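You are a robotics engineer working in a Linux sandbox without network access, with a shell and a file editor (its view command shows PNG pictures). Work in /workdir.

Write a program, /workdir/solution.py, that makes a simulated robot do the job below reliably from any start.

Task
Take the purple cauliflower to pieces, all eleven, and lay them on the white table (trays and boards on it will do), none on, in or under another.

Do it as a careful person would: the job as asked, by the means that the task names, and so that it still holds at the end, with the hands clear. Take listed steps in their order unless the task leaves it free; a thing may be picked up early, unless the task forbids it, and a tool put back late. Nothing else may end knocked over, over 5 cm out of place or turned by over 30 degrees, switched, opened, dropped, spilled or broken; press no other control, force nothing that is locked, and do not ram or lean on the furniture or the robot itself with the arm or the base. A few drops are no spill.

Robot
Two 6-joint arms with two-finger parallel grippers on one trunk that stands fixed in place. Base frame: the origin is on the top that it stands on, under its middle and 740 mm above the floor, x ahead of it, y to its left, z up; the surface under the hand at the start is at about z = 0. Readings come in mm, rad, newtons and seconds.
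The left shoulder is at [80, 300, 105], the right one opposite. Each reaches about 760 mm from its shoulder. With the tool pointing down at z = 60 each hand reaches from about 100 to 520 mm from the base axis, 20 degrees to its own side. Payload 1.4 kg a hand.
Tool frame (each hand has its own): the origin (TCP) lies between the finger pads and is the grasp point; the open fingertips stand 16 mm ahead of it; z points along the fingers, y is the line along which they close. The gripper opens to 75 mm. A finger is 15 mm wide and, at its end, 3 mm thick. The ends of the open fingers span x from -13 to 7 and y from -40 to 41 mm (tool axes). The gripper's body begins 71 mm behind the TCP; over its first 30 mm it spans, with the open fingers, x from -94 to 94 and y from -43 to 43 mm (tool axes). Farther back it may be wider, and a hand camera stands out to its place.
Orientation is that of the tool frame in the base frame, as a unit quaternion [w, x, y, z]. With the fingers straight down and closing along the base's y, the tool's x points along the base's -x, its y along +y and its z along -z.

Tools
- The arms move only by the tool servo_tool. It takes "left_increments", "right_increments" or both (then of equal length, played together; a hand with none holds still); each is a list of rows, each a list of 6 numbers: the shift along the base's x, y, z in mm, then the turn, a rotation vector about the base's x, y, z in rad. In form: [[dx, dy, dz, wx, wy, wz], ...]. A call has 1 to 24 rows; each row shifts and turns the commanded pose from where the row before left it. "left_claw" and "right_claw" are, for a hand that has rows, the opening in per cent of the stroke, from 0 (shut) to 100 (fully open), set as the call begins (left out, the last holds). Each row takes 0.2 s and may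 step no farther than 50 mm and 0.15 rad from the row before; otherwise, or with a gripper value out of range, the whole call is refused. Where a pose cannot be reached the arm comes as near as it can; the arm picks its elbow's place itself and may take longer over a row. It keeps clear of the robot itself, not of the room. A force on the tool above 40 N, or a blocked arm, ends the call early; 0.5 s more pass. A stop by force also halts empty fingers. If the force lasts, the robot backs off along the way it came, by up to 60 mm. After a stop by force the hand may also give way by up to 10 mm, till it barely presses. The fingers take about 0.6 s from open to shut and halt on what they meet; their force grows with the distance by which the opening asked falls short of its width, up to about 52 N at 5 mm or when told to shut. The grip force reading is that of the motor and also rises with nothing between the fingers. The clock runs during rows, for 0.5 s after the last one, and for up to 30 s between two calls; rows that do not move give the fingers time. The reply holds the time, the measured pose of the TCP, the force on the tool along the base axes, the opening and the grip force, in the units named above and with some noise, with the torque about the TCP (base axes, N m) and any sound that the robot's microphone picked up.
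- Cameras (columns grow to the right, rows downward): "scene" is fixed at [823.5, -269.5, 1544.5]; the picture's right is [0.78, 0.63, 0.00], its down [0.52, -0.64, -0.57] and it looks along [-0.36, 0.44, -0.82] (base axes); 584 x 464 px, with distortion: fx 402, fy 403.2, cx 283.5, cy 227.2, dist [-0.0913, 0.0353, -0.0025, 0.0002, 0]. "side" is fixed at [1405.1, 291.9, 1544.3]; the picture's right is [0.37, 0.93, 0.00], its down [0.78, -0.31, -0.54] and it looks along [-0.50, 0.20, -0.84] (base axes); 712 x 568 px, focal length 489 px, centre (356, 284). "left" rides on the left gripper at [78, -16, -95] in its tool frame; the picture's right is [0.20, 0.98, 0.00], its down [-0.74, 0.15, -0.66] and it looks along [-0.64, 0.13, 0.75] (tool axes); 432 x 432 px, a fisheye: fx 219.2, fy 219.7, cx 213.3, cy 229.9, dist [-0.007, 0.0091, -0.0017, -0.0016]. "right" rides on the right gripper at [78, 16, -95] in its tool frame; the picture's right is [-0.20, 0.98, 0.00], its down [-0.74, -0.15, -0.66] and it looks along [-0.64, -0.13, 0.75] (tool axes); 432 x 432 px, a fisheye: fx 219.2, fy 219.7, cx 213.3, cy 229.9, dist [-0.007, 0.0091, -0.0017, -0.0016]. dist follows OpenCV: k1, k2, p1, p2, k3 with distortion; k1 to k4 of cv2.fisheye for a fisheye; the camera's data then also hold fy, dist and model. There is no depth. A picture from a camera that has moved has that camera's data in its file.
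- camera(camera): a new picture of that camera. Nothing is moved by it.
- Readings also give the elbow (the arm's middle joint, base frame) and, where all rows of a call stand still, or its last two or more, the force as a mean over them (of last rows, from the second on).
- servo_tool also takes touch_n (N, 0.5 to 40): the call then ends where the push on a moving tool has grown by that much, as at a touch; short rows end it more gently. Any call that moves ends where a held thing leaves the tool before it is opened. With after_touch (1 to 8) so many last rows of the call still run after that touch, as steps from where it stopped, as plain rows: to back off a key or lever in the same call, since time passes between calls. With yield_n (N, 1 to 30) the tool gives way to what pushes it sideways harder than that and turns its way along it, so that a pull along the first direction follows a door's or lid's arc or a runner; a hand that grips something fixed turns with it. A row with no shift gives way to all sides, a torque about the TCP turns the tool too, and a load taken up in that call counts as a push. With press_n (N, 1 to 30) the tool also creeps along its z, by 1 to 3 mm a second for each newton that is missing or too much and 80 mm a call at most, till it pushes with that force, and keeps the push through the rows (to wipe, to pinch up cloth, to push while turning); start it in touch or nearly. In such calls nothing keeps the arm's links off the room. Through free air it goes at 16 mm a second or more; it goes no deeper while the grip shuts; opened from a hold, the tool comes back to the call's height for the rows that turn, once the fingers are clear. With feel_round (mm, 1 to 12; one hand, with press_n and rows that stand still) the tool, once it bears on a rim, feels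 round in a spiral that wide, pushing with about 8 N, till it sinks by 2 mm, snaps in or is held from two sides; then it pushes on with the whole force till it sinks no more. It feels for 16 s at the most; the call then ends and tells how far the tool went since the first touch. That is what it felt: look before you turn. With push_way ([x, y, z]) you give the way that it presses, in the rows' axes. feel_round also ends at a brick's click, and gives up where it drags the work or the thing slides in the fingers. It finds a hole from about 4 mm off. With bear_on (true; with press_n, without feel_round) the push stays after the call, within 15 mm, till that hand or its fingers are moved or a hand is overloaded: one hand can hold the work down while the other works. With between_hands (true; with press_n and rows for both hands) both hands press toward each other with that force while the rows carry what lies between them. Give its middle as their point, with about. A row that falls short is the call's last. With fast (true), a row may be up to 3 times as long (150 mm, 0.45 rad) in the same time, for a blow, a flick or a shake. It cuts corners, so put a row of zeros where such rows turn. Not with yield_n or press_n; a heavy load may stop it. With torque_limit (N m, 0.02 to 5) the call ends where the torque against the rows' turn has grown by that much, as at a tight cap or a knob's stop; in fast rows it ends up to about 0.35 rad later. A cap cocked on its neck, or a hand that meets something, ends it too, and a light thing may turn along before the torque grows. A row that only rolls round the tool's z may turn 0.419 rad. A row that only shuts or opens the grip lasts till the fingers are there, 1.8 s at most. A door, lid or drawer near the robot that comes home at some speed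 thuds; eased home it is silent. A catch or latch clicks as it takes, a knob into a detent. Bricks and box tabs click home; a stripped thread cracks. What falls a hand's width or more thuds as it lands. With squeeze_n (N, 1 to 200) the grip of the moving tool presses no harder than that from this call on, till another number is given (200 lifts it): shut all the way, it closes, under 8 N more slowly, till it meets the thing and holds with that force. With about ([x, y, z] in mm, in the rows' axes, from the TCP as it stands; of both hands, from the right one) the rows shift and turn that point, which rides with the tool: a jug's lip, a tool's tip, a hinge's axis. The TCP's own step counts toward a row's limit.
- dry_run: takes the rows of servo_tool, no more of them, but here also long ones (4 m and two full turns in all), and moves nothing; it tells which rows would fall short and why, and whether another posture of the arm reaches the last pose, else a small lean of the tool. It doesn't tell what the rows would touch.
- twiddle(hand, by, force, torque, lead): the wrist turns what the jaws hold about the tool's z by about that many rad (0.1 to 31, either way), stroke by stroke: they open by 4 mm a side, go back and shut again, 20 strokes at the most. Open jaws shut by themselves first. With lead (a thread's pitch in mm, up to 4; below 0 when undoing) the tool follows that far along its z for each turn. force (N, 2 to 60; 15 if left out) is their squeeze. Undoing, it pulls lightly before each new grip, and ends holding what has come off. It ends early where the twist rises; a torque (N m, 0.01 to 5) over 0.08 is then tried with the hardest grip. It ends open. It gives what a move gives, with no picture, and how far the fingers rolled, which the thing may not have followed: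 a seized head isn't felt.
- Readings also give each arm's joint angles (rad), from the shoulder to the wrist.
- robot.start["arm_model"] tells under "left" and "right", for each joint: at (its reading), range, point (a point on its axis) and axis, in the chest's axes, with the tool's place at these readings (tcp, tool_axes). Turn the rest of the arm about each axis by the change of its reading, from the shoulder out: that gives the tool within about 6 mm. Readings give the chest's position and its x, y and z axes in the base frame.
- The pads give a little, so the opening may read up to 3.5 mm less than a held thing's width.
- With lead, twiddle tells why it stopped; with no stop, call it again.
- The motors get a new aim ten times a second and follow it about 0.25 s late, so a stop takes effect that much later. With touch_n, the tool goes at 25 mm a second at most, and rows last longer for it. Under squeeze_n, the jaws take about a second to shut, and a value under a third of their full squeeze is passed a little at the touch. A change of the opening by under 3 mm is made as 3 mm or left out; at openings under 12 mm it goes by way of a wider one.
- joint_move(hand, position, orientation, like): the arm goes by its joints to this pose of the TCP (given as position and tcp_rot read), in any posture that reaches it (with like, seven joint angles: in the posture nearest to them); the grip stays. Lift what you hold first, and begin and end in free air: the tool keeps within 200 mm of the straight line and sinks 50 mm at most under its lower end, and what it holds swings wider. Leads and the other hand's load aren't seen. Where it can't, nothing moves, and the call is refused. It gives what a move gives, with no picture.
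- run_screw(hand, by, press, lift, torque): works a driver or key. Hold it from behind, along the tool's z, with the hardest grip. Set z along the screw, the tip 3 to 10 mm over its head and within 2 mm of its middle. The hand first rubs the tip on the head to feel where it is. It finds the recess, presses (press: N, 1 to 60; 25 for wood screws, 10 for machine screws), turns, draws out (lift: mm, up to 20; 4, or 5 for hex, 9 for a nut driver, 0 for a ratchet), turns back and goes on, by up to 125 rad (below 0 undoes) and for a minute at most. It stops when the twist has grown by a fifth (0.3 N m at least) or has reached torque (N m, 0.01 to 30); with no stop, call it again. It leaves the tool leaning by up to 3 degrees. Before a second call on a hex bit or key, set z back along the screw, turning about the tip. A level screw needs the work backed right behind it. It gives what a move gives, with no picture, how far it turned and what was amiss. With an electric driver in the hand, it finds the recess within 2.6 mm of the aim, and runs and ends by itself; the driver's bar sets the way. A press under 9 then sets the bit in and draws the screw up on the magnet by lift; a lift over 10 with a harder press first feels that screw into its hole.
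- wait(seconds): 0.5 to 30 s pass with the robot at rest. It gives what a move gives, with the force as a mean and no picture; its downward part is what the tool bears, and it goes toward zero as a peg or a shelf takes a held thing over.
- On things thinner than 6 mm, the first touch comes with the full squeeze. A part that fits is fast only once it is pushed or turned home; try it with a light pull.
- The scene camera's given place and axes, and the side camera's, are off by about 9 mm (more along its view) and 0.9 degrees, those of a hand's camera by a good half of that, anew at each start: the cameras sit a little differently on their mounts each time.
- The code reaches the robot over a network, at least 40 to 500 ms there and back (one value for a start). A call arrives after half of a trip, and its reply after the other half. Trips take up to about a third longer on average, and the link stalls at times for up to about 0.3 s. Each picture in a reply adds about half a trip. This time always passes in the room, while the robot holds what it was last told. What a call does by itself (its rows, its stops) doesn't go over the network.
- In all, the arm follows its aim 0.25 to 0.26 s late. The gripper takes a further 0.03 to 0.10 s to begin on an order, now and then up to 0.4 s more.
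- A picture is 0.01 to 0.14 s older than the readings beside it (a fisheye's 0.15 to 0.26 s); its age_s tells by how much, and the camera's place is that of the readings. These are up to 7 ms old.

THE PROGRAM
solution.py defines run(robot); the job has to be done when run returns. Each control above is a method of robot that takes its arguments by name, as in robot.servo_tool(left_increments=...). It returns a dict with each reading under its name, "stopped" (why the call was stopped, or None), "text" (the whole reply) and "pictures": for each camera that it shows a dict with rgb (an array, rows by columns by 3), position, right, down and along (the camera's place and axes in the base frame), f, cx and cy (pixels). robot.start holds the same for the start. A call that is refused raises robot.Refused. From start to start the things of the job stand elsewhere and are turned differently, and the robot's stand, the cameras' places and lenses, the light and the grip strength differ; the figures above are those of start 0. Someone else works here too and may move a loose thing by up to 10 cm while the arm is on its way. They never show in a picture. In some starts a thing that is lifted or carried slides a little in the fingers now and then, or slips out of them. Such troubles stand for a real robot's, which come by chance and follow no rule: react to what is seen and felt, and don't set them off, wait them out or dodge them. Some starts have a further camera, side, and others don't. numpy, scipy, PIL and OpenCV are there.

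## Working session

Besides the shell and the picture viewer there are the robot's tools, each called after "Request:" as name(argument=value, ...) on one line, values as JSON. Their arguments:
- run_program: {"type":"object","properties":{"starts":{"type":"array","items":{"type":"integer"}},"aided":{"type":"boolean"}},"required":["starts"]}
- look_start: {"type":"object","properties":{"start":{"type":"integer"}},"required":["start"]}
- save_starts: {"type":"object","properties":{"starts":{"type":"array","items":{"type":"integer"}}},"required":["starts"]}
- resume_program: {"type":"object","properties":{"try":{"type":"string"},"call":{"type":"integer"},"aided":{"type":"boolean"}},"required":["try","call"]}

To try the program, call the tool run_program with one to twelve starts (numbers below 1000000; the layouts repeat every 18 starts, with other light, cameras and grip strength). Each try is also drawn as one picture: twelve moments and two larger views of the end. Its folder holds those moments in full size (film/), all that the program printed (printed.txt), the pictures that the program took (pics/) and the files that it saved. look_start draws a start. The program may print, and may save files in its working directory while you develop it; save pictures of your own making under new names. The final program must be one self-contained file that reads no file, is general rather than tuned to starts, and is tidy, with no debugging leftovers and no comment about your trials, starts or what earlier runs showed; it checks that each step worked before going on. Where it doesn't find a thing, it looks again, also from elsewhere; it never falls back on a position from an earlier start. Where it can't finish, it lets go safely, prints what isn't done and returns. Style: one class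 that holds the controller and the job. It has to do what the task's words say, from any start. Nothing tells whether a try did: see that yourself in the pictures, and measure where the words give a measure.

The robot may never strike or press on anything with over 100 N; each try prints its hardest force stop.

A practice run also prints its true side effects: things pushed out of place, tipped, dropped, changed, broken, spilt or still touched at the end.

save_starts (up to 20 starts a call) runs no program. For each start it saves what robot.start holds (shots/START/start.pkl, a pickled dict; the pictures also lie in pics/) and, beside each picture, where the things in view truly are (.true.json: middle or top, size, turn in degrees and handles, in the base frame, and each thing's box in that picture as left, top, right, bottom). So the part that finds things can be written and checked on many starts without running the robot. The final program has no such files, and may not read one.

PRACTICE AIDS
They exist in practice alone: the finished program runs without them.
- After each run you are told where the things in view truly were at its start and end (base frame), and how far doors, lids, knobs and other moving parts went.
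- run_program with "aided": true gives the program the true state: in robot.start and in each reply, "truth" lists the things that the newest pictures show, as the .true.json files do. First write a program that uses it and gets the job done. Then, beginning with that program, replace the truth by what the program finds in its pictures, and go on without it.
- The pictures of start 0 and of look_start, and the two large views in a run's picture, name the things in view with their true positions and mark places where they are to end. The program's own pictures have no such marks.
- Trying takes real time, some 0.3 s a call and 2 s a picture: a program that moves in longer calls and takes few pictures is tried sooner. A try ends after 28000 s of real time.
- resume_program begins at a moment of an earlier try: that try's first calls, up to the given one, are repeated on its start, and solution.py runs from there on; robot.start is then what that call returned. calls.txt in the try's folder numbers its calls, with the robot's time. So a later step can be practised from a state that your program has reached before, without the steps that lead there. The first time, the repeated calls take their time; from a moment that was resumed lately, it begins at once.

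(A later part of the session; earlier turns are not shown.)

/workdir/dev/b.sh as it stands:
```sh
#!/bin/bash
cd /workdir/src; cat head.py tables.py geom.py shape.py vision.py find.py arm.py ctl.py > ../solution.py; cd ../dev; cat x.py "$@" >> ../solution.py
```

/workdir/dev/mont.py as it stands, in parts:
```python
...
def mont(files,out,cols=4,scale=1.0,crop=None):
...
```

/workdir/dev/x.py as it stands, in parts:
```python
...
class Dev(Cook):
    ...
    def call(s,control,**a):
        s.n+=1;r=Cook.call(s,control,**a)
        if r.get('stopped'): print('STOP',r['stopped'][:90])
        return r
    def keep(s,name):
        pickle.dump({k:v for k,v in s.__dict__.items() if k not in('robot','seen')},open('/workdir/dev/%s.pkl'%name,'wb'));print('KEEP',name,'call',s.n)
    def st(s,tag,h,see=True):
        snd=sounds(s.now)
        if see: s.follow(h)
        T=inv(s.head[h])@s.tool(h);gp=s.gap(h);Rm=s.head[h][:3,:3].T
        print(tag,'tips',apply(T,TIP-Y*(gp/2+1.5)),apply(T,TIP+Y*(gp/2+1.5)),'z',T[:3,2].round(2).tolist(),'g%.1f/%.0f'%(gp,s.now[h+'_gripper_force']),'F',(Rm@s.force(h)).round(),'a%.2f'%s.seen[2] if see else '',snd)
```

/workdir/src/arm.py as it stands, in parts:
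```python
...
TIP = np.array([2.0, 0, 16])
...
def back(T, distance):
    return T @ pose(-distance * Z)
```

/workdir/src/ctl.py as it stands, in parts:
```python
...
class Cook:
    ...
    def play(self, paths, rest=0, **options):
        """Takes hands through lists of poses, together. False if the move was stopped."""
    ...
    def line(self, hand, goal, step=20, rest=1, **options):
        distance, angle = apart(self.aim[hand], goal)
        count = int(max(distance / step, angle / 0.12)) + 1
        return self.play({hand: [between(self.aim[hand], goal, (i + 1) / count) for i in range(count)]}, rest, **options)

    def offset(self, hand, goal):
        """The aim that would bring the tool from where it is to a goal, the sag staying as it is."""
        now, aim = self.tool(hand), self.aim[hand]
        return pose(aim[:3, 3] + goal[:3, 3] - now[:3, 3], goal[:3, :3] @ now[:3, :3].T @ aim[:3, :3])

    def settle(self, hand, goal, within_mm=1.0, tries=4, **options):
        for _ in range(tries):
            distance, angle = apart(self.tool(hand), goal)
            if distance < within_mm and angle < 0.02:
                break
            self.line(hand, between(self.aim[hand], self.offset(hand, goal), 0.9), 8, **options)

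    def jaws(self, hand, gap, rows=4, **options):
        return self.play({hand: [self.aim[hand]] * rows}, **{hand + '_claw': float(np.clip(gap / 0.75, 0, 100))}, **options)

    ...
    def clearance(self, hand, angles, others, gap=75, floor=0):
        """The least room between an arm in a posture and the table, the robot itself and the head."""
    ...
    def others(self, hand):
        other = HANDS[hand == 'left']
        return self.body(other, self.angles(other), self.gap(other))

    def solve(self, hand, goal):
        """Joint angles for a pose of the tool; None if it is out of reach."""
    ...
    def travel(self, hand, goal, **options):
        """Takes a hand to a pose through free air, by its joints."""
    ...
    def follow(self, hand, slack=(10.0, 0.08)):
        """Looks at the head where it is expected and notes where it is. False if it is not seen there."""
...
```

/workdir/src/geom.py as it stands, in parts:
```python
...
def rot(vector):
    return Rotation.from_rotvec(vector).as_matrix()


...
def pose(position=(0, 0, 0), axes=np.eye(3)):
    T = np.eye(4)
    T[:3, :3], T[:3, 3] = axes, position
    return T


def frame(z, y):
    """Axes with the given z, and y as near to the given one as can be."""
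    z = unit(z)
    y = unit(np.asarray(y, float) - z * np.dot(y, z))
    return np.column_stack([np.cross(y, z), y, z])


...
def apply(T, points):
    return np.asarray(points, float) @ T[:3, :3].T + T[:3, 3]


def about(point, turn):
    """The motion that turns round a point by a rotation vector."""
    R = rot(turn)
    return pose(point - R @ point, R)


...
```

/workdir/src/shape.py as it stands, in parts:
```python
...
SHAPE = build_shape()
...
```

```bash
cd /workdir; cat src/vision.py src/find.py src/arm.py
```

```text
# ---------------------------------------------------------------- pictures

def make_view(picture):
    rgb = np.asarray(picture['rgb']).astype(np.float32)
    soft = cv2.GaussianBlur(rgb, (0, 0), 0.7)
    red, green, blue = soft[..., 0], soft[..., 1], soft[..., 2]
    purple = (np.minimum(red, blue) - green) / (np.maximum(red, blue) + 15)
    mask = cv2.morphologyEx((purple > 0.11).astype(np.uint8), cv2.MORPH_OPEN, np.ones((2, 2)))
    return SimpleNamespace(
        grey=rgb.mean(2), soft=soft, purple=purple, mask=cv2.morphologyEx(mask, cv2.MORPH_CLOSE, np.ones((7, 7))),
        dark=((soft.max(2) < 0.42 * np.percentile(soft, 85)) & (purple < 0.11)).astype(np.float32),
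        focal=np.array([picture['f'], picture.get('fy', picture['f'])]), centre=np.array([picture['cx'], picture['cy']]),
        fisheye=picture.get('model') == 'fisheye', dist=np.array(picture.get('dist', np.zeros(5)), float),
        pose=pose(picture['position'], square(np.column_stack([picture['right'], picture['down'], picture['along']]))))


def project(view, points):
    """Pixels of points that are given in the camera's frame."""
    k = view.dist
    if view.fisheye:
        off = np.hypot(points[..., 0], points[..., 1]) + 1e-9
        angle = np.arctan2(off, points[..., 2])
        a = np.minimum(angle ** 2, 2.0)
        flat = points[..., :2] * (angle * (1 + a * (k[0] + a * (k[1] + a * (k[2] + a * k[3])))) / off)[..., None]
    else:
        x, y = points[..., 0] / points[..., 2], points[..., 1] / points[..., 2]
        r = np.minimum(x * x + y * y, 2.0)
        gain = 1 + r * (k[0] + r * (k[1] + r * k[4]))
        flat = np.stack([x * gain + 2 * k[2] * x * y + k[3] * (r + 2 * x * x),
                         y * gain + 2 * k[3] * x * y + k[2] * (r + 2 * y * y)], -1)
    return flat * view.focal + view.centre


def rays(view, pixels):
    """Directions, in the camera's frame, in which pixels are seen."""
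    want = flat = (np.asarray(pixels, float) - view.centre) / view.focal
    for _ in range(8):
        size = norm(flat, axis=-1, keepdims=True) + 1e-9
        way = np.concatenate([flat * np.sin(size) / size, np.cos(size)] if view.fisheye else [flat, size * 0 + 1], -1)
        flat = flat + want - (project(view, way) - view.centre) / view.focal
    return unit(way)


def sample(image, pixels):
    pixels = np.asarray(pixels, float)
    return ndimage.map_coordinates(image, [pixels[..., 1], pixels[..., 0]], order=1, mode='nearest')


def within(view, pixels, margin=3):
    return ((pixels > margin) & (pixels < np.array(view.grey.shape[::-1]) - 1 - margin)).all(-1)


def contrast(image, mask, scale):
    """The detail of a picture at one scale inside a mask, evened out in strength."""
    def blur(values, sigma):
        return cv2.GaussianBlur(values * mask, (0, 0), sigma) / (cv2.GaussianBlur(mask, (0, 0), sigma) + 1e-4)
    detail = blur(image, 0.3 * scale) - blur(image, 1.2 * scale)
    return detail / (np.sqrt(blur(detail ** 2, 2 * scale)) + 0.03)


def render(view, T, parts):
    """Draws the purple of the parts of a head at T in the camera's frame: its mask, its shade and the cells seen."""
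    eye = inv(T)[:3, 3]
    facing = (unit(eye - SHAPE.cells) * SHAPE.normals).sum(1)
    seen = np.flatnonzero(np.isin(SHAPE.owner, list(parts)) & (facing > -0.1))
    for name in parts:
        hidden = hidden_by(SHAPE.bodies[name], SHAPE.cells[seen] + 2 * SHAPE.normals[seen], eye)
        seen = seen[~hidden | (SHAPE.owner[seen] == name)]
    seen = seen[np.argsort(-norm(SHAPE.cells[seen] - eye, axis=1))]
    corners = np.round(16 * project(view, apply(T, SHAPE.nodes))).astype(np.int32)[SHAPE.quads[seen]]
    shade = np.zeros_like(view.grey)
    for quad, value in zip(corners, 1 + SHAPE.shade[seen]):
        cv2.fillConvexPoly(shade, quad, value, cv2.LINE_4, 4)
    return (shade > 0).astype(np.float32), shade, seen, facing[seen]


def outline_matches(view, T, mask, seen, reach):
    """Points on the drawn outline, its outward direction there, and the pixels where the real outline lies."""
    points = SHAPE.nodes[np.unique(SHAPE.quads[seen])]
    pixels = project(view, apply(T, points))
    soft = cv2.GaussianBlur(cv2.morphologyEx(mask, cv2.MORPH_CLOSE, np.ones((7, 7))), (0, 0), 2.0)
    level = sample(soft, pixels)
    rim = np.flatnonzero((level < 0.68) & within(view, pixels))
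    rim = rim[np.argsort(level[rim])]
    rim = rim[np.unique(pixels[rim] // 5, axis=0, return_index=True)[1]]
    points, pixels = points[rim], pixels[rim]
    out = -unit(np.stack([sample(slope, pixels) for slope in np.gradient(soft)[::-1]], -1))
    steps = np.arange(-reach - 2, reach + 2.1, 0.5)
    line = pixels[:, None] + out[:, None] * steps[:, None]
    inside = sample(cv2.GaussianBlur(view.mask.astype(np.float32), (0, 0), 1.0), line)
    drop = inside[:, :-8] - inside[:, 8:] - 0.2 * np.abs(steps[4:-4]) / reach
    best = drop.argmax(1)
    found = line[np.arange(len(line)), best + 4]
    good = (drop.max(1) > 0.55) & (sample(view.dark, found + 3 * out) < 0.5) & within(view, found)
    return points[good], out[good], found[good]


def patch_matches(real, drawn, pixels, reach):
    """Where the patches of the drawn picture round some pixels lie in the real one, and how alike they are."""
    half = 8 + reach // 3
    pad = half + reach
    real, drawn = np.pad(real, pad), np.pad(drawn, pad)
    found, alike = pixels.copy(), np.zeros(len(pixels))
    for i, (x, y) in enumerate(np.round(pixels).astype(int) + pad):
        score = cv2.matchTemplate(real[y - pad:y + pad + 1, x - pad:x + pad + 1],
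                                  drawn[y - half:y + half + 1, x - half:x + half + 1], cv2.TM_CCORR_NORMED)
        _, best, _, (u, v) = cv2.minMaxLoc(score)
        if 0 < u < 2 * reach and 0 < v < 2 * reach:
            low, high = score[[v, v - 1], [u - 1, u]], score[[v, v + 1], [u + 1, u]]
            found[i] += np.array([u, v]) - reach + 0.5 * (high - low) / (2 * best - low - high + 1e-9)
            alike[i] = best
    return found, alike


def track(view, T, parts, slack=(10.0, 0.08), reaches=(27, 12, 5, 3)):
    """Fits the head's pose in the camera's frame, from T, to the outline and the shading of its purple.

    Returns the pose, how well the shading agrees (up to 1), and over how many pixels it does."""
    start, light, real_mask = T, np.log(view.grey + 10), view.mask.astype(np.float32)
    middle = np.mean([SHAPE.bodies[name].middle for name in parts], 0)
    trust = np.repeat(1 / np.array(slack), 3)
    for reach in reaches:
        mask, shade, seen, facing = render(view, T, parts)
        cells = SHAPE.cells[seen[facing > 0.3]]
        pixels = project(view, apply(T, cells))
        pick = np.flatnonzero(within(view, pixels) & (sample(ndimage.minimum_filter(mask, 7), pixels) > 0.5))
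        if len(pick) < 20:
            return start, 0.0, 0
        pick = pick[np.unique(pixels[pick] // (9 + reach // 3), axis=0, return_index=True)[1]]
        scale = 2.8 + 0.08 * reach
        real, drawn = contrast(light, real_mask, scale) * real_mask, contrast(shade, mask, scale) * mask
        spots, alike = patch_matches(real, drawn, pixels[pick], reach)
        edge, out, found = outline_matches(view, T, mask, seen, reach)
        points, targets = np.vstack([edge, cells[pick], cells[pick]]), np.vstack([found, spots, spots])
        ways = np.vstack([out, np.repeat(np.eye(2), len(pick), 0)])
        weight = np.r_[np.full(len(edge), 0.35), np.tile(np.clip(2 * (alike - 0.3), 0, 1), 2)]
        for width in np.geomspace(reach, 0.7 + reach / 20, 12):
            there, pivot = apply(T, points), apply(T, middle)
            now = project(view, there)
            slopes = 10 * np.stack([((project(view, there + 0.1 * way) - now) * ways).sum(1) for way in (X, Y, Z)], 1)
            miss = ((targets - now) * ways).sum(1)
            off = np.r_[miss[:len(edge)], norm(targets - now, axis=1)[len(edge):]]
            w = weight / (1 + (off / width) ** 2) / max(1, width / 3)
            back = np.r_[apply(start, middle) - pivot, rotvec(start[:3, :3] @ T[:3, :3].T)]
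            rows = np.vstack([np.c_[slopes, np.cross(there - pivot, slopes)] * w[:, None], np.diag(trust)])
            step = np.linalg.lstsq(rows, np.r_[miss * w, back * trust], rcond=None)[0]
            T = pose(step[:3]) @ about(pivot, step[3:]) @ T
    both = (mask * real_mask) > 0
    agreement = (real * drawn).sum() / (norm(real[both]) * norm(drawn[both]) + 1e-9)
    return T, float(agreement), int(both.sum())


def blobs(view, least):
    """The purple patches of a picture, the largest first, each as its pixels."""
    count, labels, stats, _ = cv2.connectedComponentsWithStats(view.mask)
    order = [i for i in np.argsort(-stats[:, cv2.CC_STAT_AREA]) if i and stats[i, cv2.CC_STAT_AREA] >= least]
    return [np.argwhere(labels == i)[:, ::-1].astype(float) for i in order]


def at_height(view, camera, pixels, height):
    """Where the rays through pixels meet a level plane."""
    ways = rays(view, pixels) @ camera[:3, :3].T
    return camera[:3, 3] + ways * ((height - camera[2, 3]) / np.minimum(ways[..., 2:], -0.02))


def recognise(view, camera, blob, parts, rests):
    """Finds the head that makes a purple patch by trying it in each resting pose at every turn round the vertical."""
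    real = np.zeros_like(view.grey)
    real[blob[:, 1].astype(int), blob[:, 0].astype(int)] = 1
    tried = []
    for rest in rests:
        for turn in np.radians(np.arange(0, 360, 15)):
            T = pose(axes=rot(turn * Z)) @ rest
            dome = apply(T, SHAPE.cells[np.isin(SHAPE.owner, list(parts))]).mean(0)
            T = pose(at_height(view, camera, blob.mean(0), dome[2]) - dome) @ T
            for again in (True, False):
                mask = render(view, inv(camera) @ T, parts)[0]
                if again and mask.any():
                    real_at, drawn_at = at_height(view, camera, [blob.mean(0), np.argwhere(mask).mean(0)[::-1]], dome[2])
                    T = pose(real_at - drawn_at) @ T
            tried.append(((mask * real).sum() / np.maximum(mask, real).sum(), T))
    best = (None, 0.0, 0)
    for _, T in sorted(tried, key=lambda item: -item[0])[:12]:
        best = max(best, track(view, inv(camera) @ T, parts, (10, 0.1), (16, 10, 5, 3)), key=lambda fit: fit[1])
        if best[1] > 0.5:
            break
    return best


def fingertip(view, apex, root):
    """The pixel of a dark fingertip's apex before a light ground, near where apex and root of the finger are expected."""
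    along = unit(apex - root)
    across = np.array([-along[1], along[0]])
    ahead, aside = np.arange(-45, 30, 0.25), np.arange(-32, 32.1, 0.25)
    strip = sample(cv2.GaussianBlur(view.grey, (0, 0), 0.5), apex + ahead[:, None, None] * along + aside[:, None] * across)
    light, dark, base = np.percentile(strip[-120:], 60), np.percentile(strip[:80], 8), slice(0, 40)
    for _ in range(2):
        labels, count = ndimage.label(strip < (light + dark) / 2)
        sizes = np.bincount(labels[base].ravel(), minlength=count + 2)
        finger = labels == 1 + sizes[1:].argmax()
        top = np.flatnonzero(finger.any(1)).max(initial=0)
        if not 60 < top < len(ahead) - 24:
            return None
        column = np.nonzero(finger[top - 6:top + 1])[1].mean()
        light = np.median(strip[top + 8:top + 24, max(0, int(column) - 20):int(column) + 20])
        dark, base = np.percentile(strip[top - 60:top][finger[top - 60:top]], 25), slice(top - 60, top - 20)
    return apex + ahead[top] * along + (aside[0] + 0.25 * column) * across


def true_mount(view, mount, gap):
    """Corrects a hand camera's pose in the tool's frame by where the two fingertips show; None if they do not fit."""
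    tips = np.array([[7, side * (gap / 2 + 1.3), 16] for side in (-1, 1)])
    expected = [project(view, apply(inv(mount), points)) for points in (tips, tips * [1, 1.12, 1] - 30 * Z)]
    seen = [fingertip(view, apex, root) for apex, root in zip(*expected)]
    if seen[0] is None or seen[1] is None:
        return None

    def shifted(x):
        return pose(mount[:3, 3] + x[:3], rot(np.radians(x[3:])) @ mount[:3, :3])

    def misses(x):
        return np.r_[(project(view, apply(inv(shifted(x)), tips)) - seen).ravel() / 0.4, x[:3] / 6, x[3:] / 0.4]

    fit = least_squares(misses, np.zeros(6))
    return shifted(fit.x) if np.abs(fit.fun).max() < 3 else None


# ---------------------------------------------------------------- the arms

HANDS = ('left', 'right')
JOINTS = [0, 1, 3, 4, 5, 6]
TIP = np.array([2.0, 0, 16])


def make_arm(model, chest):
    axes = unit(np.array(model['axis'])[JOINTS]) @ chest[:3, :3].T
    cross = np.array([np.cross(np.eye(3), axis) for axis in axes])
    return SimpleNamespace(
        home=np.array(model['at'])[JOINTS], limits=np.array(model['range'])[JOINTS].T, axes=axes, cross=cross,
        points=apply(chest, np.array(model['point'])[JOINTS]),
        tool=chest @ pose(model['tcp'], square(np.array(model['tool_axes']).T)))


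def forward(arm, angles):
    """The tool's pose, and a point and the direction of each joint's axis."""
    change = (angles - arm.home)[:, None, None]
    turns = np.eye(3) + np.sin(change) * arm.cross + (1 - np.cos(change)) * (arm.cross @ arm.cross)
    R, shift, points, axes = np.eye(3), np.zeros(3), np.empty((6, 3)), np.empty((6, 3))
    for i, turn in enumerate(turns):
        points[i], axes[i] = R @ arm.points[i] + shift, R @ arm.axes[i]
        R = R @ turn
        shift = points[i] - R @ arm.points[i]
    return pose(shift, R) @ arm.tool, points, axes


def jacobian(T, points, axes):
    return np.vstack([np.cross(axes, T[:3, 3] - points).T, axes.T])


def inverse(arm, goal, angles):
    """Joint angles for a pose of the tool, sought from the given ones; None if there are none."""
    scale = np.repeat([1.0, 200.0], 3)
    for _ in range(40):
        T, points, axes = forward(arm, angles)
        miss = np.r_[goal[:3, 3] - T[:3, 3], rotvec(goal[:3, :3] @ T[:3, :3].T)] * scale
        if norm(miss) < 0.1:
            return angles
        J = jacobian(T, points, axes) * scale[:, None]
        step = np.linalg.solve(J.T @ J + 25 * np.eye(6), J.T @ miss)
        angles = np.clip(angles + step * min(1, 0.4 / np.abs(step).max()), arm.limits[0] + 0.03, arm.limits[1] - 0.03)
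    return None


def hand_points(gap, camera):
    """Points on the outside of a gripper, in the tool's frame; the fingers' come first."""
    outline = np.array([(7, 16), (2, 16), (-3, 16), (8, 6), (-12, 6), (9, -5), (-6, -5), (-21, -4), (11, -18), (-10, -20),
                        (-31, -15), (-40, -25), (11, -32), (-60, -38), (-30, -45), (11, -60), (-95, -54), (-95, -68)], float)
    thick = np.interp(-outline[:, 1], [-16, 8, 42, 70], [3, 5, 28, 15])
    points = [np.c_[outline[:, 0], side * (gap / 2 + share * thick), outline[:, 1]] for side in (-1, 1) for share in (0, 1)]
    points.append([(x, y, z) for x in (-75, -32, 10) for y in (-50, 0, 50) for z in (-82, -65)])
    ring = np.radians(np.arange(0, 360, 45))
    points += [np.c_[36 * np.cos(ring) - 44.5, 36 * np.sin(ring), np.full(8, z)] for z in (-100, -135, -170, -205)]
    points.append([camera * share + (1 - share) * np.array([10, 0, -110]) for share in (0, 0.35, 0.7)])
    points.append([camera + [2 + x, y, z - 5] for x in (-14, 14) for y in (-14, 14) for z in (-14, 14)])
    return np.vstack(points)


def back(T, distance):
    return T @ pose(-distance * Z)
```

```bash
cd /workdir; cat src/ctl.py dev/x.py dev/f1.py; cat dev/e30.py; cat dev/pr.sh; cat dev/load.py
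```

```text
# ---------------------------------------------------------------- the controller and the job

class Trouble(Exception):
    """A step did not work."""


class Cook:
    """Drives both arms and does the job."""

    def __init__(self, robot):
        self.robot = robot
        self.now = dict(robot.start)
        self.random = np.random.default_rng(0)
        chest = pose(self.now['chest position'], np.array(self.now['chest axes']).T)
        self.arm = {hand: make_arm(self.now['arm_model'][hand], chest) for hand in HANDS}
        self.aim = {hand: self.tool(hand) for hand in HANDS}
        self.nominal = {hand: inv(self.tool(hand)) @ make_view(self.now['pictures'][hand]).pose for hand in HANDS}
        self.mount = dict(self.nominal)
        self.mounts = {hand: [] for hand in HANDS}
        self.parts = FLORETS + CORE
        self.head = {}  # the head's pose by each arm's own readings
        self.pops = 0

    # -- readings

    def tool(self, hand):
        w, x, y, z = self.now[hand + '_tcp_rot']
        return pose(self.now[hand + '_position'], Rotation.from_quat([x, y, z, w]).as_matrix())

    def angles(self, hand):
        return np.array(self.now[hand + '_joint angles'])[JOINTS]

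    def gap(self, hand):
        return self.now[hand + '_finger_gap']

    def force(self, hand):
        return np.array(self.now.get(hand + '_mean force', self.now[hand + '_contact_force']))

    def call(self, control, **arguments):
        reply = getattr(self.robot, control)(**arguments)
        if control == 'servo_tool':
            self.now = {key: value for key, value in self.now.items() if 'mean' not in key}
        self.now.update(reply)
        self.pops += reply['text'].count('pop')
        return reply

    # -- moving

    def play(self, paths, rest=0, **options):
        """Takes hands through lists of poses, together. False if the move was stopped."""
        length = max(map(len, paths.values()))
        paths = {hand: [self.aim[hand]] + list(path) + [path[-1]] * (length - len(path) + rest)
                 for hand, path in paths.items()}
        rows = {hand: [] for hand in paths}
        for i in range(length + rest):
            count = int(max(max(np.array(apart(*path[i:i + 2])) / [48, 0.145]) for path in paths.values())) + 1
            for hand, path in paths.items():
                A, B = path[i:i + 2]
                rows[hand] += [(np.r_[B[:3, 3] - A[:3, 3], rotvec(B[:3, :3] @ A[:3, :3].T)] / count).tolist()] * count
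        for first in range(0, max(map(len, rows.values())), 24):
            chunk = {hand + '_increments': rows[hand][first:first + 24] for hand in paths}
            if self.call('servo_tool', **chunk, **options)['stopped']:
                self.aim.update({hand: self.tool(hand) for hand in paths})
                return False
        self.aim.update({hand: path[-1] for hand, path in paths.items()})
        return True

    def line(self, hand, goal, step=20, rest=1, **options):
        distance, angle = apart(self.aim[hand], goal)
        count = int(max(distance / step, angle / 0.12)) + 1
        return self.play({hand: [between(self.aim[hand], goal, (i + 1) / count) for i in range(count)]}, rest, **options)

    def offset(self, hand, goal):
        """The aim that would bring the tool from where it is to a goal, the sag staying as it is."""
        now, aim = self.tool(hand), self.aim[hand]
        return pose(aim[:3, 3] + goal[:3, 3] - now[:3, 3], goal[:3, :3] @ now[:3, :3].T @ aim[:3, :3])

    def settle(self, hand, goal, within_mm=1.0, tries=4, **options):
        for _ in range(tries):
            distance, angle = apart(self.tool(hand), goal)
            if distance < within_mm and angle < 0.02:
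                break
            self.line(hand, between(self.aim[hand], self.offset(hand, goal), 0.9), 8, **options)

    def jaws(self, hand, gap, rows=4, **options):
        return self.play({hand: [self.aim[hand]] * rows}, **{hand + '_claw': float(np.clip(gap / 0.75, 0, 100))}, **options)

    def body(self, hand, angles, gap=75):
        """Points on a hand, and the middle line of its arm."""
        T, joints, _ = forward(self.arm[hand], angles)
        links = np.vstack([np.linspace(a, b, 6) for a, b in zip(joints[1:], joints[2:])])
        return apply(T, hand_points(gap, self.nominal[hand][:3, 3])), links

    def clearance(self, hand, angles, others, gap=75, floor=0):
        """The least room between an arm in a posture and the table, the robot itself and the head."""
        points, links = self.body(hand, angles, gap)
        shoulder = self.arm[hand].points[0]
        room = [points[:, 2].min() - floor, links[6:, 2].min() - 58,
                norm(points[:, :2] - [10, 0], axis=1).min() - 60, norm(links[:, :2] - [10, 0], axis=1).min() - 100,
                norm(points - np.c_[np.tile(shoulder[:2], (len(points), 1)), points[:, 2].clip(0, 130)], axis=1).min() - 75,
                cdist(points, links[:8]).min() - 50, cdist(points, others[0]).min() - 22, cdist(links, others[1]).min() - 90,
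                cdist(points, others[1]).min() - 50, cdist(links, others[0]).min() - 50]
        if self.head:
            local = apply(inv(self.head.get(hand, next(iter(self.head.values())))), points)
            near = local[norm(local - HEART, axis=1) < 130]
            room += [distance_to(SHAPE.bodies[name], near).min(initial=99) for name in self.parts]
        return min(room)

    def others(self, hand):
        other = HANDS[hand == 'left']
        return self.body(other, self.angles(other), self.gap(other))

    def solve(self, hand, goal):
        """Joint angles for a pose of the tool; None if it is out of reach."""
        arm = self.arm[hand]
        for seed in (self.angles(hand), arm.home, arm.home + 1.6 * np.eye(6)[5], arm.home - 1.6 * np.eye(6)[5]):
            angles = inverse(arm, goal, seed)
            if angles is not None:
                return angles
        return None

    def travel(self, hand, goal, **options):
        """Takes a hand to a pose through free air, by its joints."""
        arm, others = self.arm[hand], self.others(hand)
        first = inverse(arm, self.aim[hand], self.angles(hand))
        first, last = self.angles(hand) if first is None else first, self.solve(hand, goal)
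        if last is None:
            raise Trouble('a pose is out of reach')

        def steps(way, size):
            return np.vstack([np.linspace(a, b, int(np.abs(b - a).max() / size) + 2)[1:] for a, b in zip(way, way[1:])])

        def room(angles):
            return self.clearance(hand, angles, others, floor=55)

        ends = room(first), room(last)
        for attempt in range(200):
            via = (first + last) / 2 + self.random.normal(0, min(0.1 + attempt / 100, 0.6), 6) * (attempt > 0)
            way = steps([first, np.clip(via, arm.limits[0] + 0.03, arm.limits[1] - 0.03), last], 0.075)
            if all(room(angles) > min(15, *[end - 3 + 40 * norm(angles - at) for end, at in zip(ends, (first, last))])
                   for angles in way):
                if not self.play({hand: [forward(arm, angles)[0] for angles in way[:-1]] + [goal]}, 2, **options):
                    raise Trouble('the arm was stopped on its way')
                return
        raise Trouble('no free way')

    # -- seeing

    def picture(self, hand):
        """A new picture from a hand, and the pose of its camera."""
        view = make_view(self.call('camera', camera=hand)['pictures'][hand])
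        if self.gap(hand) > 70 and len(self.mounts[hand]) < 3:
            mount = true_mount(view, self.nominal[hand], self.gap(hand))
            if mount is not None:
                self.mounts[hand].append(mount)
                self.mount[hand] = min(self.mounts[hand][::-1], key=lambda a: sum(apart(a, b)[0] for b in self.mounts[hand]))
        return view, view.pose @ inv(self.nominal[hand]) @ self.mount[hand]

    def eye_pose(self, hand, target, distance):
        """A free pose from which a hand's camera looks down at a point."""
        others, choices = self.others(hand), []
        toward = unit((target - self.arm[hand].points[0]) * [1, 1, 0])
        for swing in np.radians([0, 30, -30, 60, -60]):
            for lean in np.radians([25, 10, 40, 55]):
                ahead = rot(swing * Z) @ toward
                along = np.sin(lean) * ahead - np.cos(lean) * Z
                axes = frame(along, -ahead)
                goal = pose(target - distance * along, axes @ rot(-0.3 * X)) @ inv(self.nominal[hand])
                angles = inverse(self.arm[hand], goal, self.arm[hand].home)
                if angles is not None:
                    choices.append((min(self.clearance(hand, angles, others, floor=55), 25), goal))
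                    if choices[-1][0] == 25:
                        return goal
        if not choices or max(room for room, _ in choices) < 5:
            raise Trouble('no place to look from')
        return max(choices, key=lambda choice: choice[0])[1]

    def follow(self, hand, slack=(10.0, 0.08)):
        """Looks at the head where it is expected and notes where it is. False if it is not seen there."""
        view, camera = self.picture(hand)
        T, agreement, _ = track(view, inv(camera) @ self.head[hand], self.parts, slack)
        if agreement > 0.3:
            self.head[hand] = camera @ T
        self.seen = view, T, agreement
        return agreement > 0.3
import pickle
np.set_printoptions(suppress=True,precision=1,linewidth=200)
def Mtruth(r):
    c=[t for t in r['truth'] if t['name']=='purple cauliflower'][0];return pose(c['centre'],rot(np.radians(c['yaw'])*Z))@pose([0,19.5,-19.5])
def sounds(r): return ' '.join(l for l in r['text'].split('\n') if not l.startswith(('left','right','chest','time')))[:70]
class Dev(Cook):
    def __init__(s,robot,state=None):
        s.n=0
        if state:
            s.__dict__.update(pickle.load(open('/workdir/dev/%s.pkl'%state,'rb')));s.robot=robot;s.now.update(robot.start)
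        else: Cook.__init__(s,robot)
    def call(s,control,**a):
        s.n+=1;r=Cook.call(s,control,**a)
        if r.get('stopped'): print('STOP',r['stopped'][:90])
        return r
    def keep(s,name):
        pickle.dump({k:v for k,v in s.__dict__.items() if k not in('robot','seen')},open('/workdir/dev/%s.pkl'%name,'wb'));print('KEEP',name,'call',s.n)
    def st(s,tag,h,see=True):
        snd=sounds(s.now)
        if see: s.follow(h)
        T=inv(s.head[h])@s.tool(h);gp=s.gap(h);Rm=s.head[h][:3,:3].T
        print(tag,'tips',apply(T,TIP-Y*(gp/2+1.5)),apply(T,TIP+Y*(gp/2+1.5)),'z',T[:3,2].round(2).tolist(),'g%.1f/%.0f'%(gp,s.now[h+'_gripper_force']),'F',(Rm@s.force(h)).round(),'a%.2f'%s.seen[2] if see else '',snd)
def run(robot):
    g=Dev(robot);M=Mtruth(robot.start);h='left' if M[1,3]>-60 else 'right'
    g.travel(h,g.eye_pose(h,np.array([280,0,0.]),330))
    v,cam=g.picture(h);b=blobs(v,150);c=at_height(v,cam,b[0].mean(0),55);print(len(b),c,M[:3,3])
    g.travel(h,g.eye_pose(h,c,210))
    v,cam=g.picture(h);b=blobs(v,150);T,a,n=recognise(v,cam,b[0],g.parts,[pose([0,0,12])]);g.head[h]=cam@T;print(a,n,(inv(M)@cam@T)[:3,3],np.degrees(rotvec(inv(M)@cam@T)),[m[:3,3] for m in g.mounts[h]])
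    g.keep('w%d'%round(M[0,3]))
    print('\n'*2500)
def run(robot):
    g=Dev(robot,'/workdir/dev/s2_Drim.pkl');M=g.M;h='left'
    u=g.true(h)[:3,2]
    def st(t,r):
        Mc=Mfull(g.call('camera',camera='right'),'D') if 0 else M
        T=inv(Mc)@g.true(h);gp=r['left_finger_gap']
        print(t,(T@[2,gp/2,16,1])[:3],'z',T[:3,2].round(2).tolist(),'g %.1f/%.0f'%(gp,r['left_gripper_force']),'F',g.true(h)[:3,:3].T@r['left_mean force'],sounds(r))
    r=g.claw(h,0,10,squeeze_n=7);st('7',r)
    r=both(g,{h:(M[:3,1]*-4,M[:3,0]*0.12)});st('tilt',r)
    u=g.true(h)[:3,2];y=g.true(h)[:3,1]
    for k in range(14):
        F=-u@r['left_mean force']
        r=both(g,{h:(u*np.clip(20-F,0,4),Z3)});st(k,r)
        if r['stopped']: break
        if k in(5,13): g.call('camera',camera=h)
    for k in range(6):
        r=both(g,{h:(Z3,y*0.2*(1 if k==0 else 2*(-1)**k if k<5 else -1))},n=4,hold=1);st('wig',r)
        F=-u@r['left_mean force'];r=both(g,{h:(u*np.clip(20-F,0,4),Z3)})
    moved(g,g.call('camera',camera=h))
    print('\n'*2500)
#!/bin/bash
n=$(ls /workdir/runs | sort | tail -1 | cut -d_ -f1); [ -n "$1" ] && n=$1
for d in /workdir/runs/${n}_*; do basename $d; grep -v '^$' $d/printed.txt | cut -c1-${2:-230}; done
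import pickle,time,sys,json,glob,os
for _f in('head','tables','geom','shape','vision','find','arm'): exec(open('/workdir/src/%s.py'%_f).read())
sys.path.insert(0,'/workdir/dev')
from mont import mont
np.set_printoptions(suppress=True,precision=1,linewidth=200)
def overlay(view,T,parts,size=130,zoom=2,text=''):
    mask=render(view,T,parts)[0];im=view.soft.astype(np.uint8)[...,::-1].copy()
    c=project(view,apply(T,np.mean([SHAPE.bodies[n].middle for n in parts],0))).astype(int).clip(0,431)
    im=cv2.resize(cv2.copyMakeBorder(im,size,size,size,size,0)[c[1]:c[1]+2*size,c[0]:c[0]+2*size],None,fx=zoom,fy=zoom,interpolation=cv2.INTER_CUBIC)
    m=cv2.resize(cv2.copyMakeBorder(mask,size,size,size,size,0)[c[1]:c[1]+2*size,c[0]:c[0]+2*size],None,fx=zoom,fy=zoom)
    cv2.drawContours(im,cv2.findContours((m>0.5).astype(np.uint8),cv2.RETR_LIST,cv2.CHAIN_APPROX_NONE)[0],-1,(0,255,0),1)
    cv2.putText(im,text,(3,14),0,0.5,(0,0,255),1);return im
def start_of(n):
    s=pickle.load(open('/workdir/shots/%d/start.pkl'%n,'rb'));s['truth']=json.load(open('/workdir/shots/%d/pics/000_scene.true.json'%n))['things'];return s
def tool_of(s,h):
    q=s[h+'_tcp_rot'];return pose(s[h+'_position'],Rotation.from_quat([*q[1:],q[0]]).as_matrix())
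def Mtruth(r):
    c=[t for t in r['truth'] if t['name']=='purple cauliflower'][0];return pose(c['centre'],rot(np.radians(c['yaw'])*Z))@pose([0,19.5,-19.5])
```

```bash
cd /workdir; ls runs | tail -30; ls runs/053*/ runs/053*/pics; ls tmp | head -50; cat dev/mont.py dev/lastpics.sh; cat runs/053*/printed.txt | grep -v '^$' | cut -c1-200; cat dev/e29.py
```

```text
033_start2
034_start2
035_start2
036_start12
037_start12
038_start2
039_start2
040_start2
041_start2
042_start2
043_start2
044_start2
045_start2
046_start2
047_start2
048_start2
049_start1
049_start3
049_start5
049_start6
049_start9
050_start2
051_start2
052_start2
053_start2
054_start2
055_start2
056_start2
057_start0
057_start2
runs/053_start2/:
calls.txt
film
film.png
pics
printed.txt
solution.py

runs/053_start2/pics:
053_left.json
053_left.png
064_left.json
064_left.png
080_left.json
080_left.png
a.py
hands0.png
hands1.png
m.png
p.py
scenes0.png
scenes1.png
t.py
import sys,cv2,numpy as np,os
def mont(files,out,cols=4,scale=1.0,crop=None):
    ims=[]
    for f in files:
        im=cv2.imread(f) if isinstance(f,str) else f
        if crop: im=im[crop[1]:crop[3],crop[0]:crop[2]]
        im=cv2.resize(im,None,fx=scale,fy=scale,interpolation=cv2.INTER_CUBIC if scale>1 else cv2.INTER_AREA)
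        if isinstance(f,str): cv2.putText(im,os.path.basename(f)[:-4],(3,14),0,0.45,(0,255,255),1)
        ims.append(im)
    H=max(i.shape[0] for i in ims);W=max(i.shape[1] for i in ims)
    ims=[cv2.copyMakeBorder(i,0,H-i.shape[0],0,W-i.shape[1],0) for i in ims]
    while len(ims)%cols: ims.append(np.zeros_like(ims[0]))
    cv2.imwrite(out,np.vstack([np.hstack(ims[i:i+cols]) for i in range(0,len(ims),cols)]))
if __name__=='__main__':
    mont(sys.argv[4:],sys.argv[1],int(sys.argv[2]),float(sys.argv[3]))
#!/bin/bash
cd /workdir; d=$(ls -d runs/* | tail -1); python3 -c "
import sys,glob;sys.path.insert(0,'dev')
from mont import mont
mont(sorted(glob.glob('$d/pics/*t.png'))[-${1:-4}:],'tmp/m.png',${2:-4},${3:-1.4},(90,20,370,320))"
7 [ 21.2 -38.4  68.2] z [-0.22, 0.15, -0.96] g 34.2/9 F [-2.1  0.2 -5.1] []
tilt [ 19.1 -42.9  70.2] z [-0.24, 0.23, -0.94] g 34.4/10 F [-1.4 -1.  -3.5] []
0 [ 19.1 -41.1  69.3] z [-0.24, 0.24, -0.94] g 34.4/9 F [-0.9 -0.4 -4.2] []
1 [ 19.1 -38.1  67.8] z [-0.24, 0.25, -0.94] g 34.2/9 F [-1.5 -1.6 -7.3] []
2 [ 18.9 -37.1  67.5] z [-0.24, 0.26, -0.94] g 34.6/11 F [ -1.7  -1.8 -10.6] []
3 [ 18.2 -35.7  66.8] z [-0.24, 0.26, -0.93] g 34.4/9 F [ -1.8  -2.5 -11.9] []
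4 [ 17.6 -34.7  66.8] z [-0.25, 0.26, -0.93] g 34.4/10 F [ -2.2  -2.  -14.2] []
5 [ 17.  -34.   66.4] z [-0.25, 0.26, -0.93] g 34.6/11 F [ -2.1  -2.7 -15.7] []
6 [ 16.6 -32.6  66.1] z [-0.26, 0.27, -0.93] g 33.6/5 F [ -1.8  -2.5 -17.2] []
7 [ 16.3 -32.4  65.9] z [-0.26, 0.27, -0.93] g 33.6/6 F [ -2.4  -2.4 -19.7] []
8 [ 15.8 -32.2  65.8] z [-0.26, 0.27, -0.93] g 33.6/5 F [ -2.4  -2.6 -19.4] []
9 [ 15.5 -32.1  65.8] z [-0.26, 0.27, -0.93] g 33.6/6 F [ -2.2  -2.6 -19.5] []
10 [ 15.2 -32.1  65.9] z [-0.26, 0.27, -0.93] g 33.6/5 F [ -2.8  -3.2 -20.2] []
11 [ 14.9 -32.   65.9] z [-0.26, 0.27, -0.93] g 33.6/6 F [ -2.5  -2.8 -19.8] []
12 [ 14.5 -31.5  65.9] z [-0.26, 0.27, -0.93] g 33.6/5 F [ -2.6  -2.9 -19.8] []
13 [ 14.2 -31.4  65.9] z [-0.26, 0.27, -0.93] g 33.6/5 F [ -2.3  -2.9 -19.5] []
wig [ 14.7 -30.8  67.9] z [-0.1, 0.28, -0.95] g 33.6/6 F [  0.2  -2.4 -17.6] []
wig [  5.5 -28.5  63.5] z [-0.45, 0.27, -0.85] g 33.4/3 F [ -3.   -3.4 -15. ] ['heard: pop']
wig [-10.  -24.5  59.9] z [-0.18, 0.3, -0.94] g 33.2/3 F [ -1.8  -4.1 -14.4] []
wig [-14.5 -22.   47.7] z [-0.48, 0.3, -0.82] g 33.2/2 F [-4.9 -2.7 -8.2] []
wig [-10.4 -21.6  52.2] z [-0.16, 0.31, -0.94] g 32.0/3 F [ -0.5  -3.9 -13. ] []
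wig [-14.4 -21.7  46.2] z [-0.32, 0.3, -0.9] g 32.0/3 F [ -5.2  -3.1 -14. ] []
   core [-40. -11.  19.] 111.0 0 10 odd: [([-13, -6, 58], 110.0, 9)]
def run(robot):
    g=Dev(robot,'/workdir/dev/s2_DE.pkl');M=g.M;h='left'
    z=-unit([0.2,-0.15,0.96]);G=tipG(M,[24,-20,66],z,[0,-1,0])
    g.tline(h,back(G,25),hold=2,left_claw=52/0.75);g.settle(h,back(G,25));g.look(h);g.settle(h,back(G,20))
    u=G[:3,2];tip=lambda:(inv(M)@g.true(h)@[2,0,16,1])[:3]
    def st(t,r): print(t,tip(),'g %.1f/%.0f'%(r['left_finger_gap'],r['left_gripper_force']),'push %.1f'%(-u@r['left_mean force']),sounds(r))
    r=g.claw(h,44,3)
    for k in range(12):
        r=both(g,{h:(u*3,Z3)})
        if -u@r['left_mean force']>4: break
    st('down',r);g.keep('/workdir/dev/s2_Drim.pkl')
    r=g.claw(h,0,10,squeeze_n=6);st('6',r);g.call('camera',camera=h)
    for F in(12,18,24,27):
        r=g.claw(h,0,8,squeeze_n=F);st(F,r)
    g.call('camera',camera=h)
    r=g.claw(h,0,8,squeeze_n=F);st(F,r)
    r=g.claw(h,r['left_finger_gap']+3.2,2);st('open3',r);g.call('camera',camera=h)
    r=g.claw(h,50,3);st('open',r);g.call('camera',camera=h)
    r=g.claw(h,0,10,squeeze_n=6);st('6',r);g.call('camera',camera=h)
    print('\n'*2500)
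```

View /workdir/start0/pics/000_scene.png

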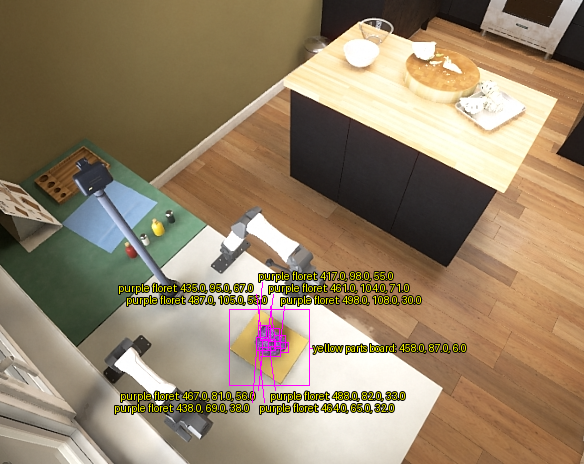

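```bash
cd /workdir; python3 dev/mont.py tmp/m.png 3 1.2 runs/053_start2/pics/053_left.png runs/053_start2/pics/064_left.png runs/053_start2/pics/080_left.png runs/057_start0/pics/*left.png runs/057_start2/pics/005_left.png; ls runs/057*/pics; cat runs/053_start2/calls.txt | tail -5
```

```text
runs/057_start0/pics:
000_left.json
000_left.png
000_right.json
000_right.png
000_scene.json
000_scene.png
000_side.json
000_side.png
004_left.json
004_left.png
010_left.json
010_left.png

runs/057_start2/pics:
000_left.json
000_left.png
000_right.json
000_right.png
000_scene.json
000_scene.png
000_side.json
000_side.png
004_left.json
004_left.png
006_left.json
006_left.png
60 74.4 s servo_tool
61 75.8 s servo_tool
62 77.4 s servo_tool
63 78.7 s servo_tool
64 78.8 s camera[ WARN:0@0.053] global loadsave.cpp:275 findDecoder imread_('runs/057_start2/pics/005_left.png'): can't open/read file: check file path/integrity
Traceback (most recent call last):
  File "/workdir/dev/mont.py", line 15, in <module>
    mont(sys.argv[4:],sys.argv[1],int(sys.argv[2]),float(sys.argv[3]))
    ~~~~^^^^^^^^^^^^^^^^^^^^^^^^^^^^^^^^^^^^^^^^^^^^^^^^^^^^^^^^^^^^^^
  File "/workdir/dev/mont.py", line 7, in mont
    im=cv2.resize(im,None,fx=scale,fy=scale,interpolation=cv2.INTER_CUBIC if scale>1 else cv2.INTER_AREA)
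cv2.error: OpenCV(4.12.0) /io/opencv/modules/imgproc/src/resize.cpp:4208: error: (-215:Assertion failed) !ssize.empty() in function 'resize'
```

View /workdir/tmp/m.png

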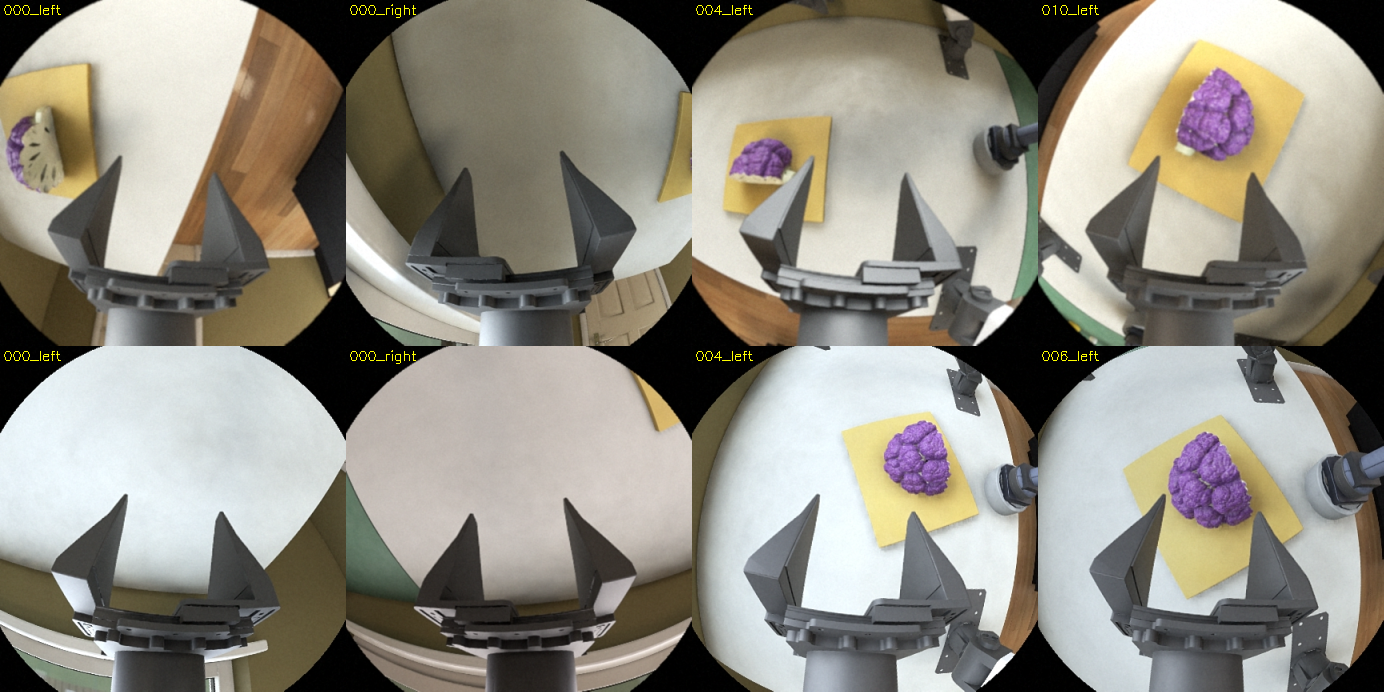

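```bash
cd /workdir; cat > tmp/a.py <<'E'
exec(open('/workdir/dev/load.py').read())
col=dict(zip('ABCDEFGHIJK',[(60,60,230),(60,200,60),(230,120,60),(60,210,230),(220,80,220),(220,220,70),(90,140,255),(160,90,120),(130,255,170),(255,170,200),(200,200,200)]))
def top(parts,s=3.2):
    xs=np.arange(-60,95,1/s);ys=np.arange(10,-95,-1/s);Xg,Yg=np.meshgrid(xs,ys);H=np.zeros_like(Xg);O=np.full(Xg.shape,' ')
    for n in parts:
        P=SHAPE.bodies[n].planes;r=-(Xg[...,None]*P[:,0]+Yg[...,None]*P[:,1]+P[:,3])/np.where(np.abs(P[:,2])<1e-6,1e-6,P[:,2])
        hi=np.where(P[:,2]>-1e-6,r,999).min(-1);lo=np.where(P[:,2]<=-1e-6,r,-999).max(-1);m=(hi>lo)&(hi>H);H[m]=hi[m];O[m]=n
    im=np.full(H.shape+(3,),40,np.uint8);gy,gx=np.gradient(H*s);sh=np.clip((1+0.4*gx+0.3*gy)/np.sqrt(1+gx**2+gy**2),0,1.1)*0.65+0.3
    for n in parts: im[O==n]=np.clip(np.array(col[n])*sh[O==n][:,None],0,255)
    c=(H//10).astype(int);im[(c!=np.roll(c,1,0))|(c!=np.roll(c,1,1))]//=2
    for x in range(-60,95,20): cv2.putText(im,str(x),(int((x+60)*s),12),0,0.4,(255,255,255),1);im[::4,int((x+60)*s)]=255
    for y in range(0,-95,-20): cv2.putText(im,str(y),(0,int((10-y)*s)),0,0.4,(255,255,255),1);im[int((10-y)*s),::4]=255
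    for n in parts:
        if (O==n).sum()>50: p=np.argwhere(O==n).mean(0);cv2.putText(im,n,(int(p[1]),int(p[0])),0,0.6,(255,255,255),2)
    return im
if __name__=='__main__':
    mont([top(p) for p in('ABCDEFGHIJK','ABCEFGHIJK','ACEFHIJK','ACEFHJK','ACFHJK','CFHK')],'tmp/m.png',3,1)
E
python3 tmp/a.py; cp tmp/a.py dev/top.py
```

```text
(no output)
```

View /workdir/tmp/m.png

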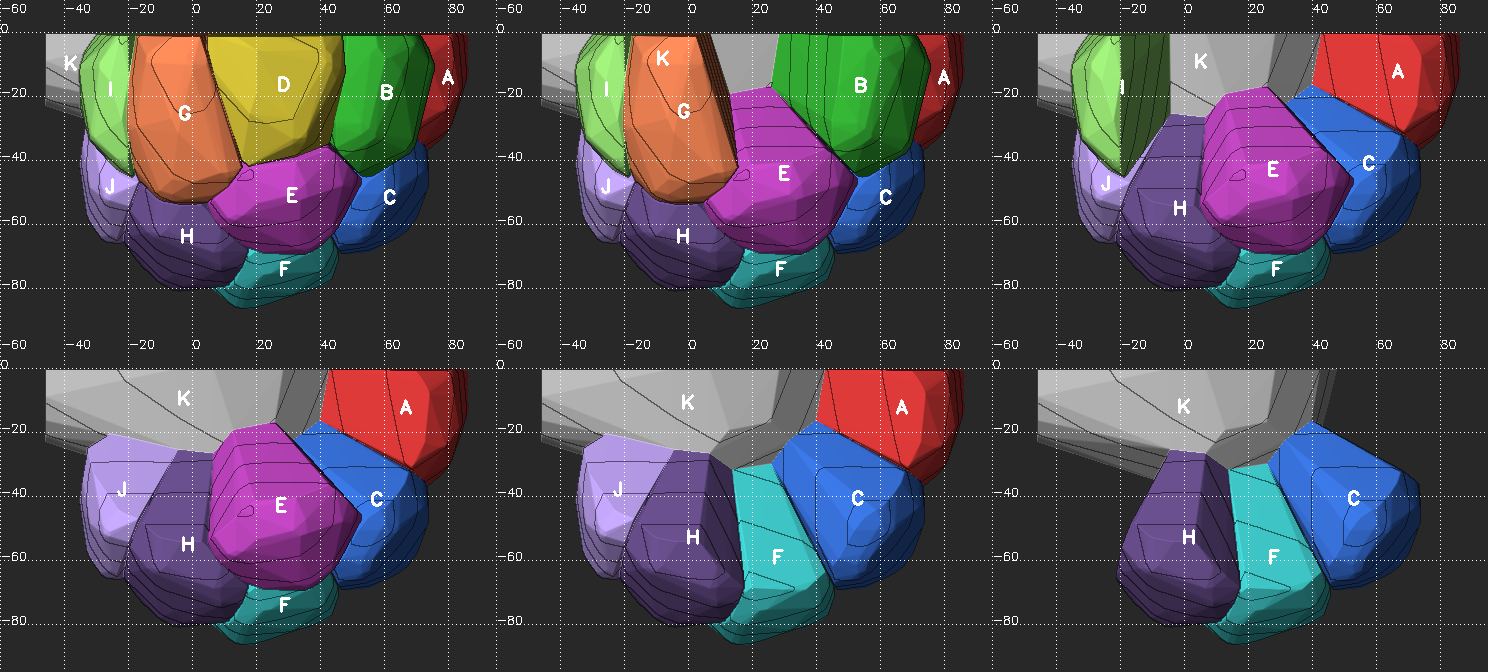

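```bash
cd /workdir; cat >> dev/x.py <<'E'
    def place(s,h,tip2,z,y,gap):
        "tool poses (in M) with the finger on the +y side at tip2"
        R=frame(z,y);c=np.array(tip2,float)-R[:,1]*(gap/2+1.5);out=[]
        for A in(R,R@rot(np.pi*Z)):
            G=pose(c-A@TIP,A);q=s.solve(h,s.head[h]@back(G,30));q2=s.solve(h,s.head[h]@G)
            if q is not None and q2 is not None: out.append((min(s.clearance(h,q,s.others(h),gap),12)-np.abs(q-s.arm[h].home).sum(),G))
        return max(out,key=lambda o:o[0])[1]
    def near(s,h,G,gap,d=(30,8)):
        s.travel(h,s.head[h]@back(G,d[0]+15),**{h+'_claw':gap/0.75});s.follow(h)
        for k in d:
            s.settle(h,s.head[h]@back(G,k),1.0,2);s.follow(h,(4,0.04))
        s.settle(h,s.head[h]@back(G,d[-1]),0.7,3)
    def wiggle(s,h,axis,amp,n=2,**o):
        A=s.aim[h];p=apply(A,TIP);w=A[:3,:3]@axis
        return s.play({h:[about(p,w*amp*k)@A for k in[1,0,-1,0]*n]},2,**o)
    def press(s,h,F,way,rows=3,**o):
        return s.play({h:[s.aim[h]]*rows},press_n=F,push_way=list(way),**o)
    def odd(s,h):
        t=s.call('camera',camera=h).get('truth',[])
        print([(x['name'][7:10],np.round(x['centre']).astype(int).tolist()) for x in t if 'purple' in x['name']])
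E
cat > dev/f2.py <<'E'
def run(robot):
    g=Dev(robot,'w435');h='left';gap=48
    G=g.place(h,[26,-43,70],[-0.15,0.2,-0.96],[0.12,-1,0],gap)
    g.near(h,G,gap);g.st('near',h);g.keep('w435D')
    g.line(h,g.offset(h,g.head[h]@G),4);g.st('down',h)
    g.press(h,6,-Z);print(g.now['text'][-200:]);g.st('press',h)
    g.jaws(h,0,8,squeeze_n=7);g.st('shut',h)
    for k in range(6):
        g.wiggle(h,Y,0.14,2,press_n=12+2*k,push_way=[0,0,-1]);g.st('wig',h)
        if g.pops: break
    print('\n'*2500)
E
dev/b.sh f2.py
```

```text
(no output)
```

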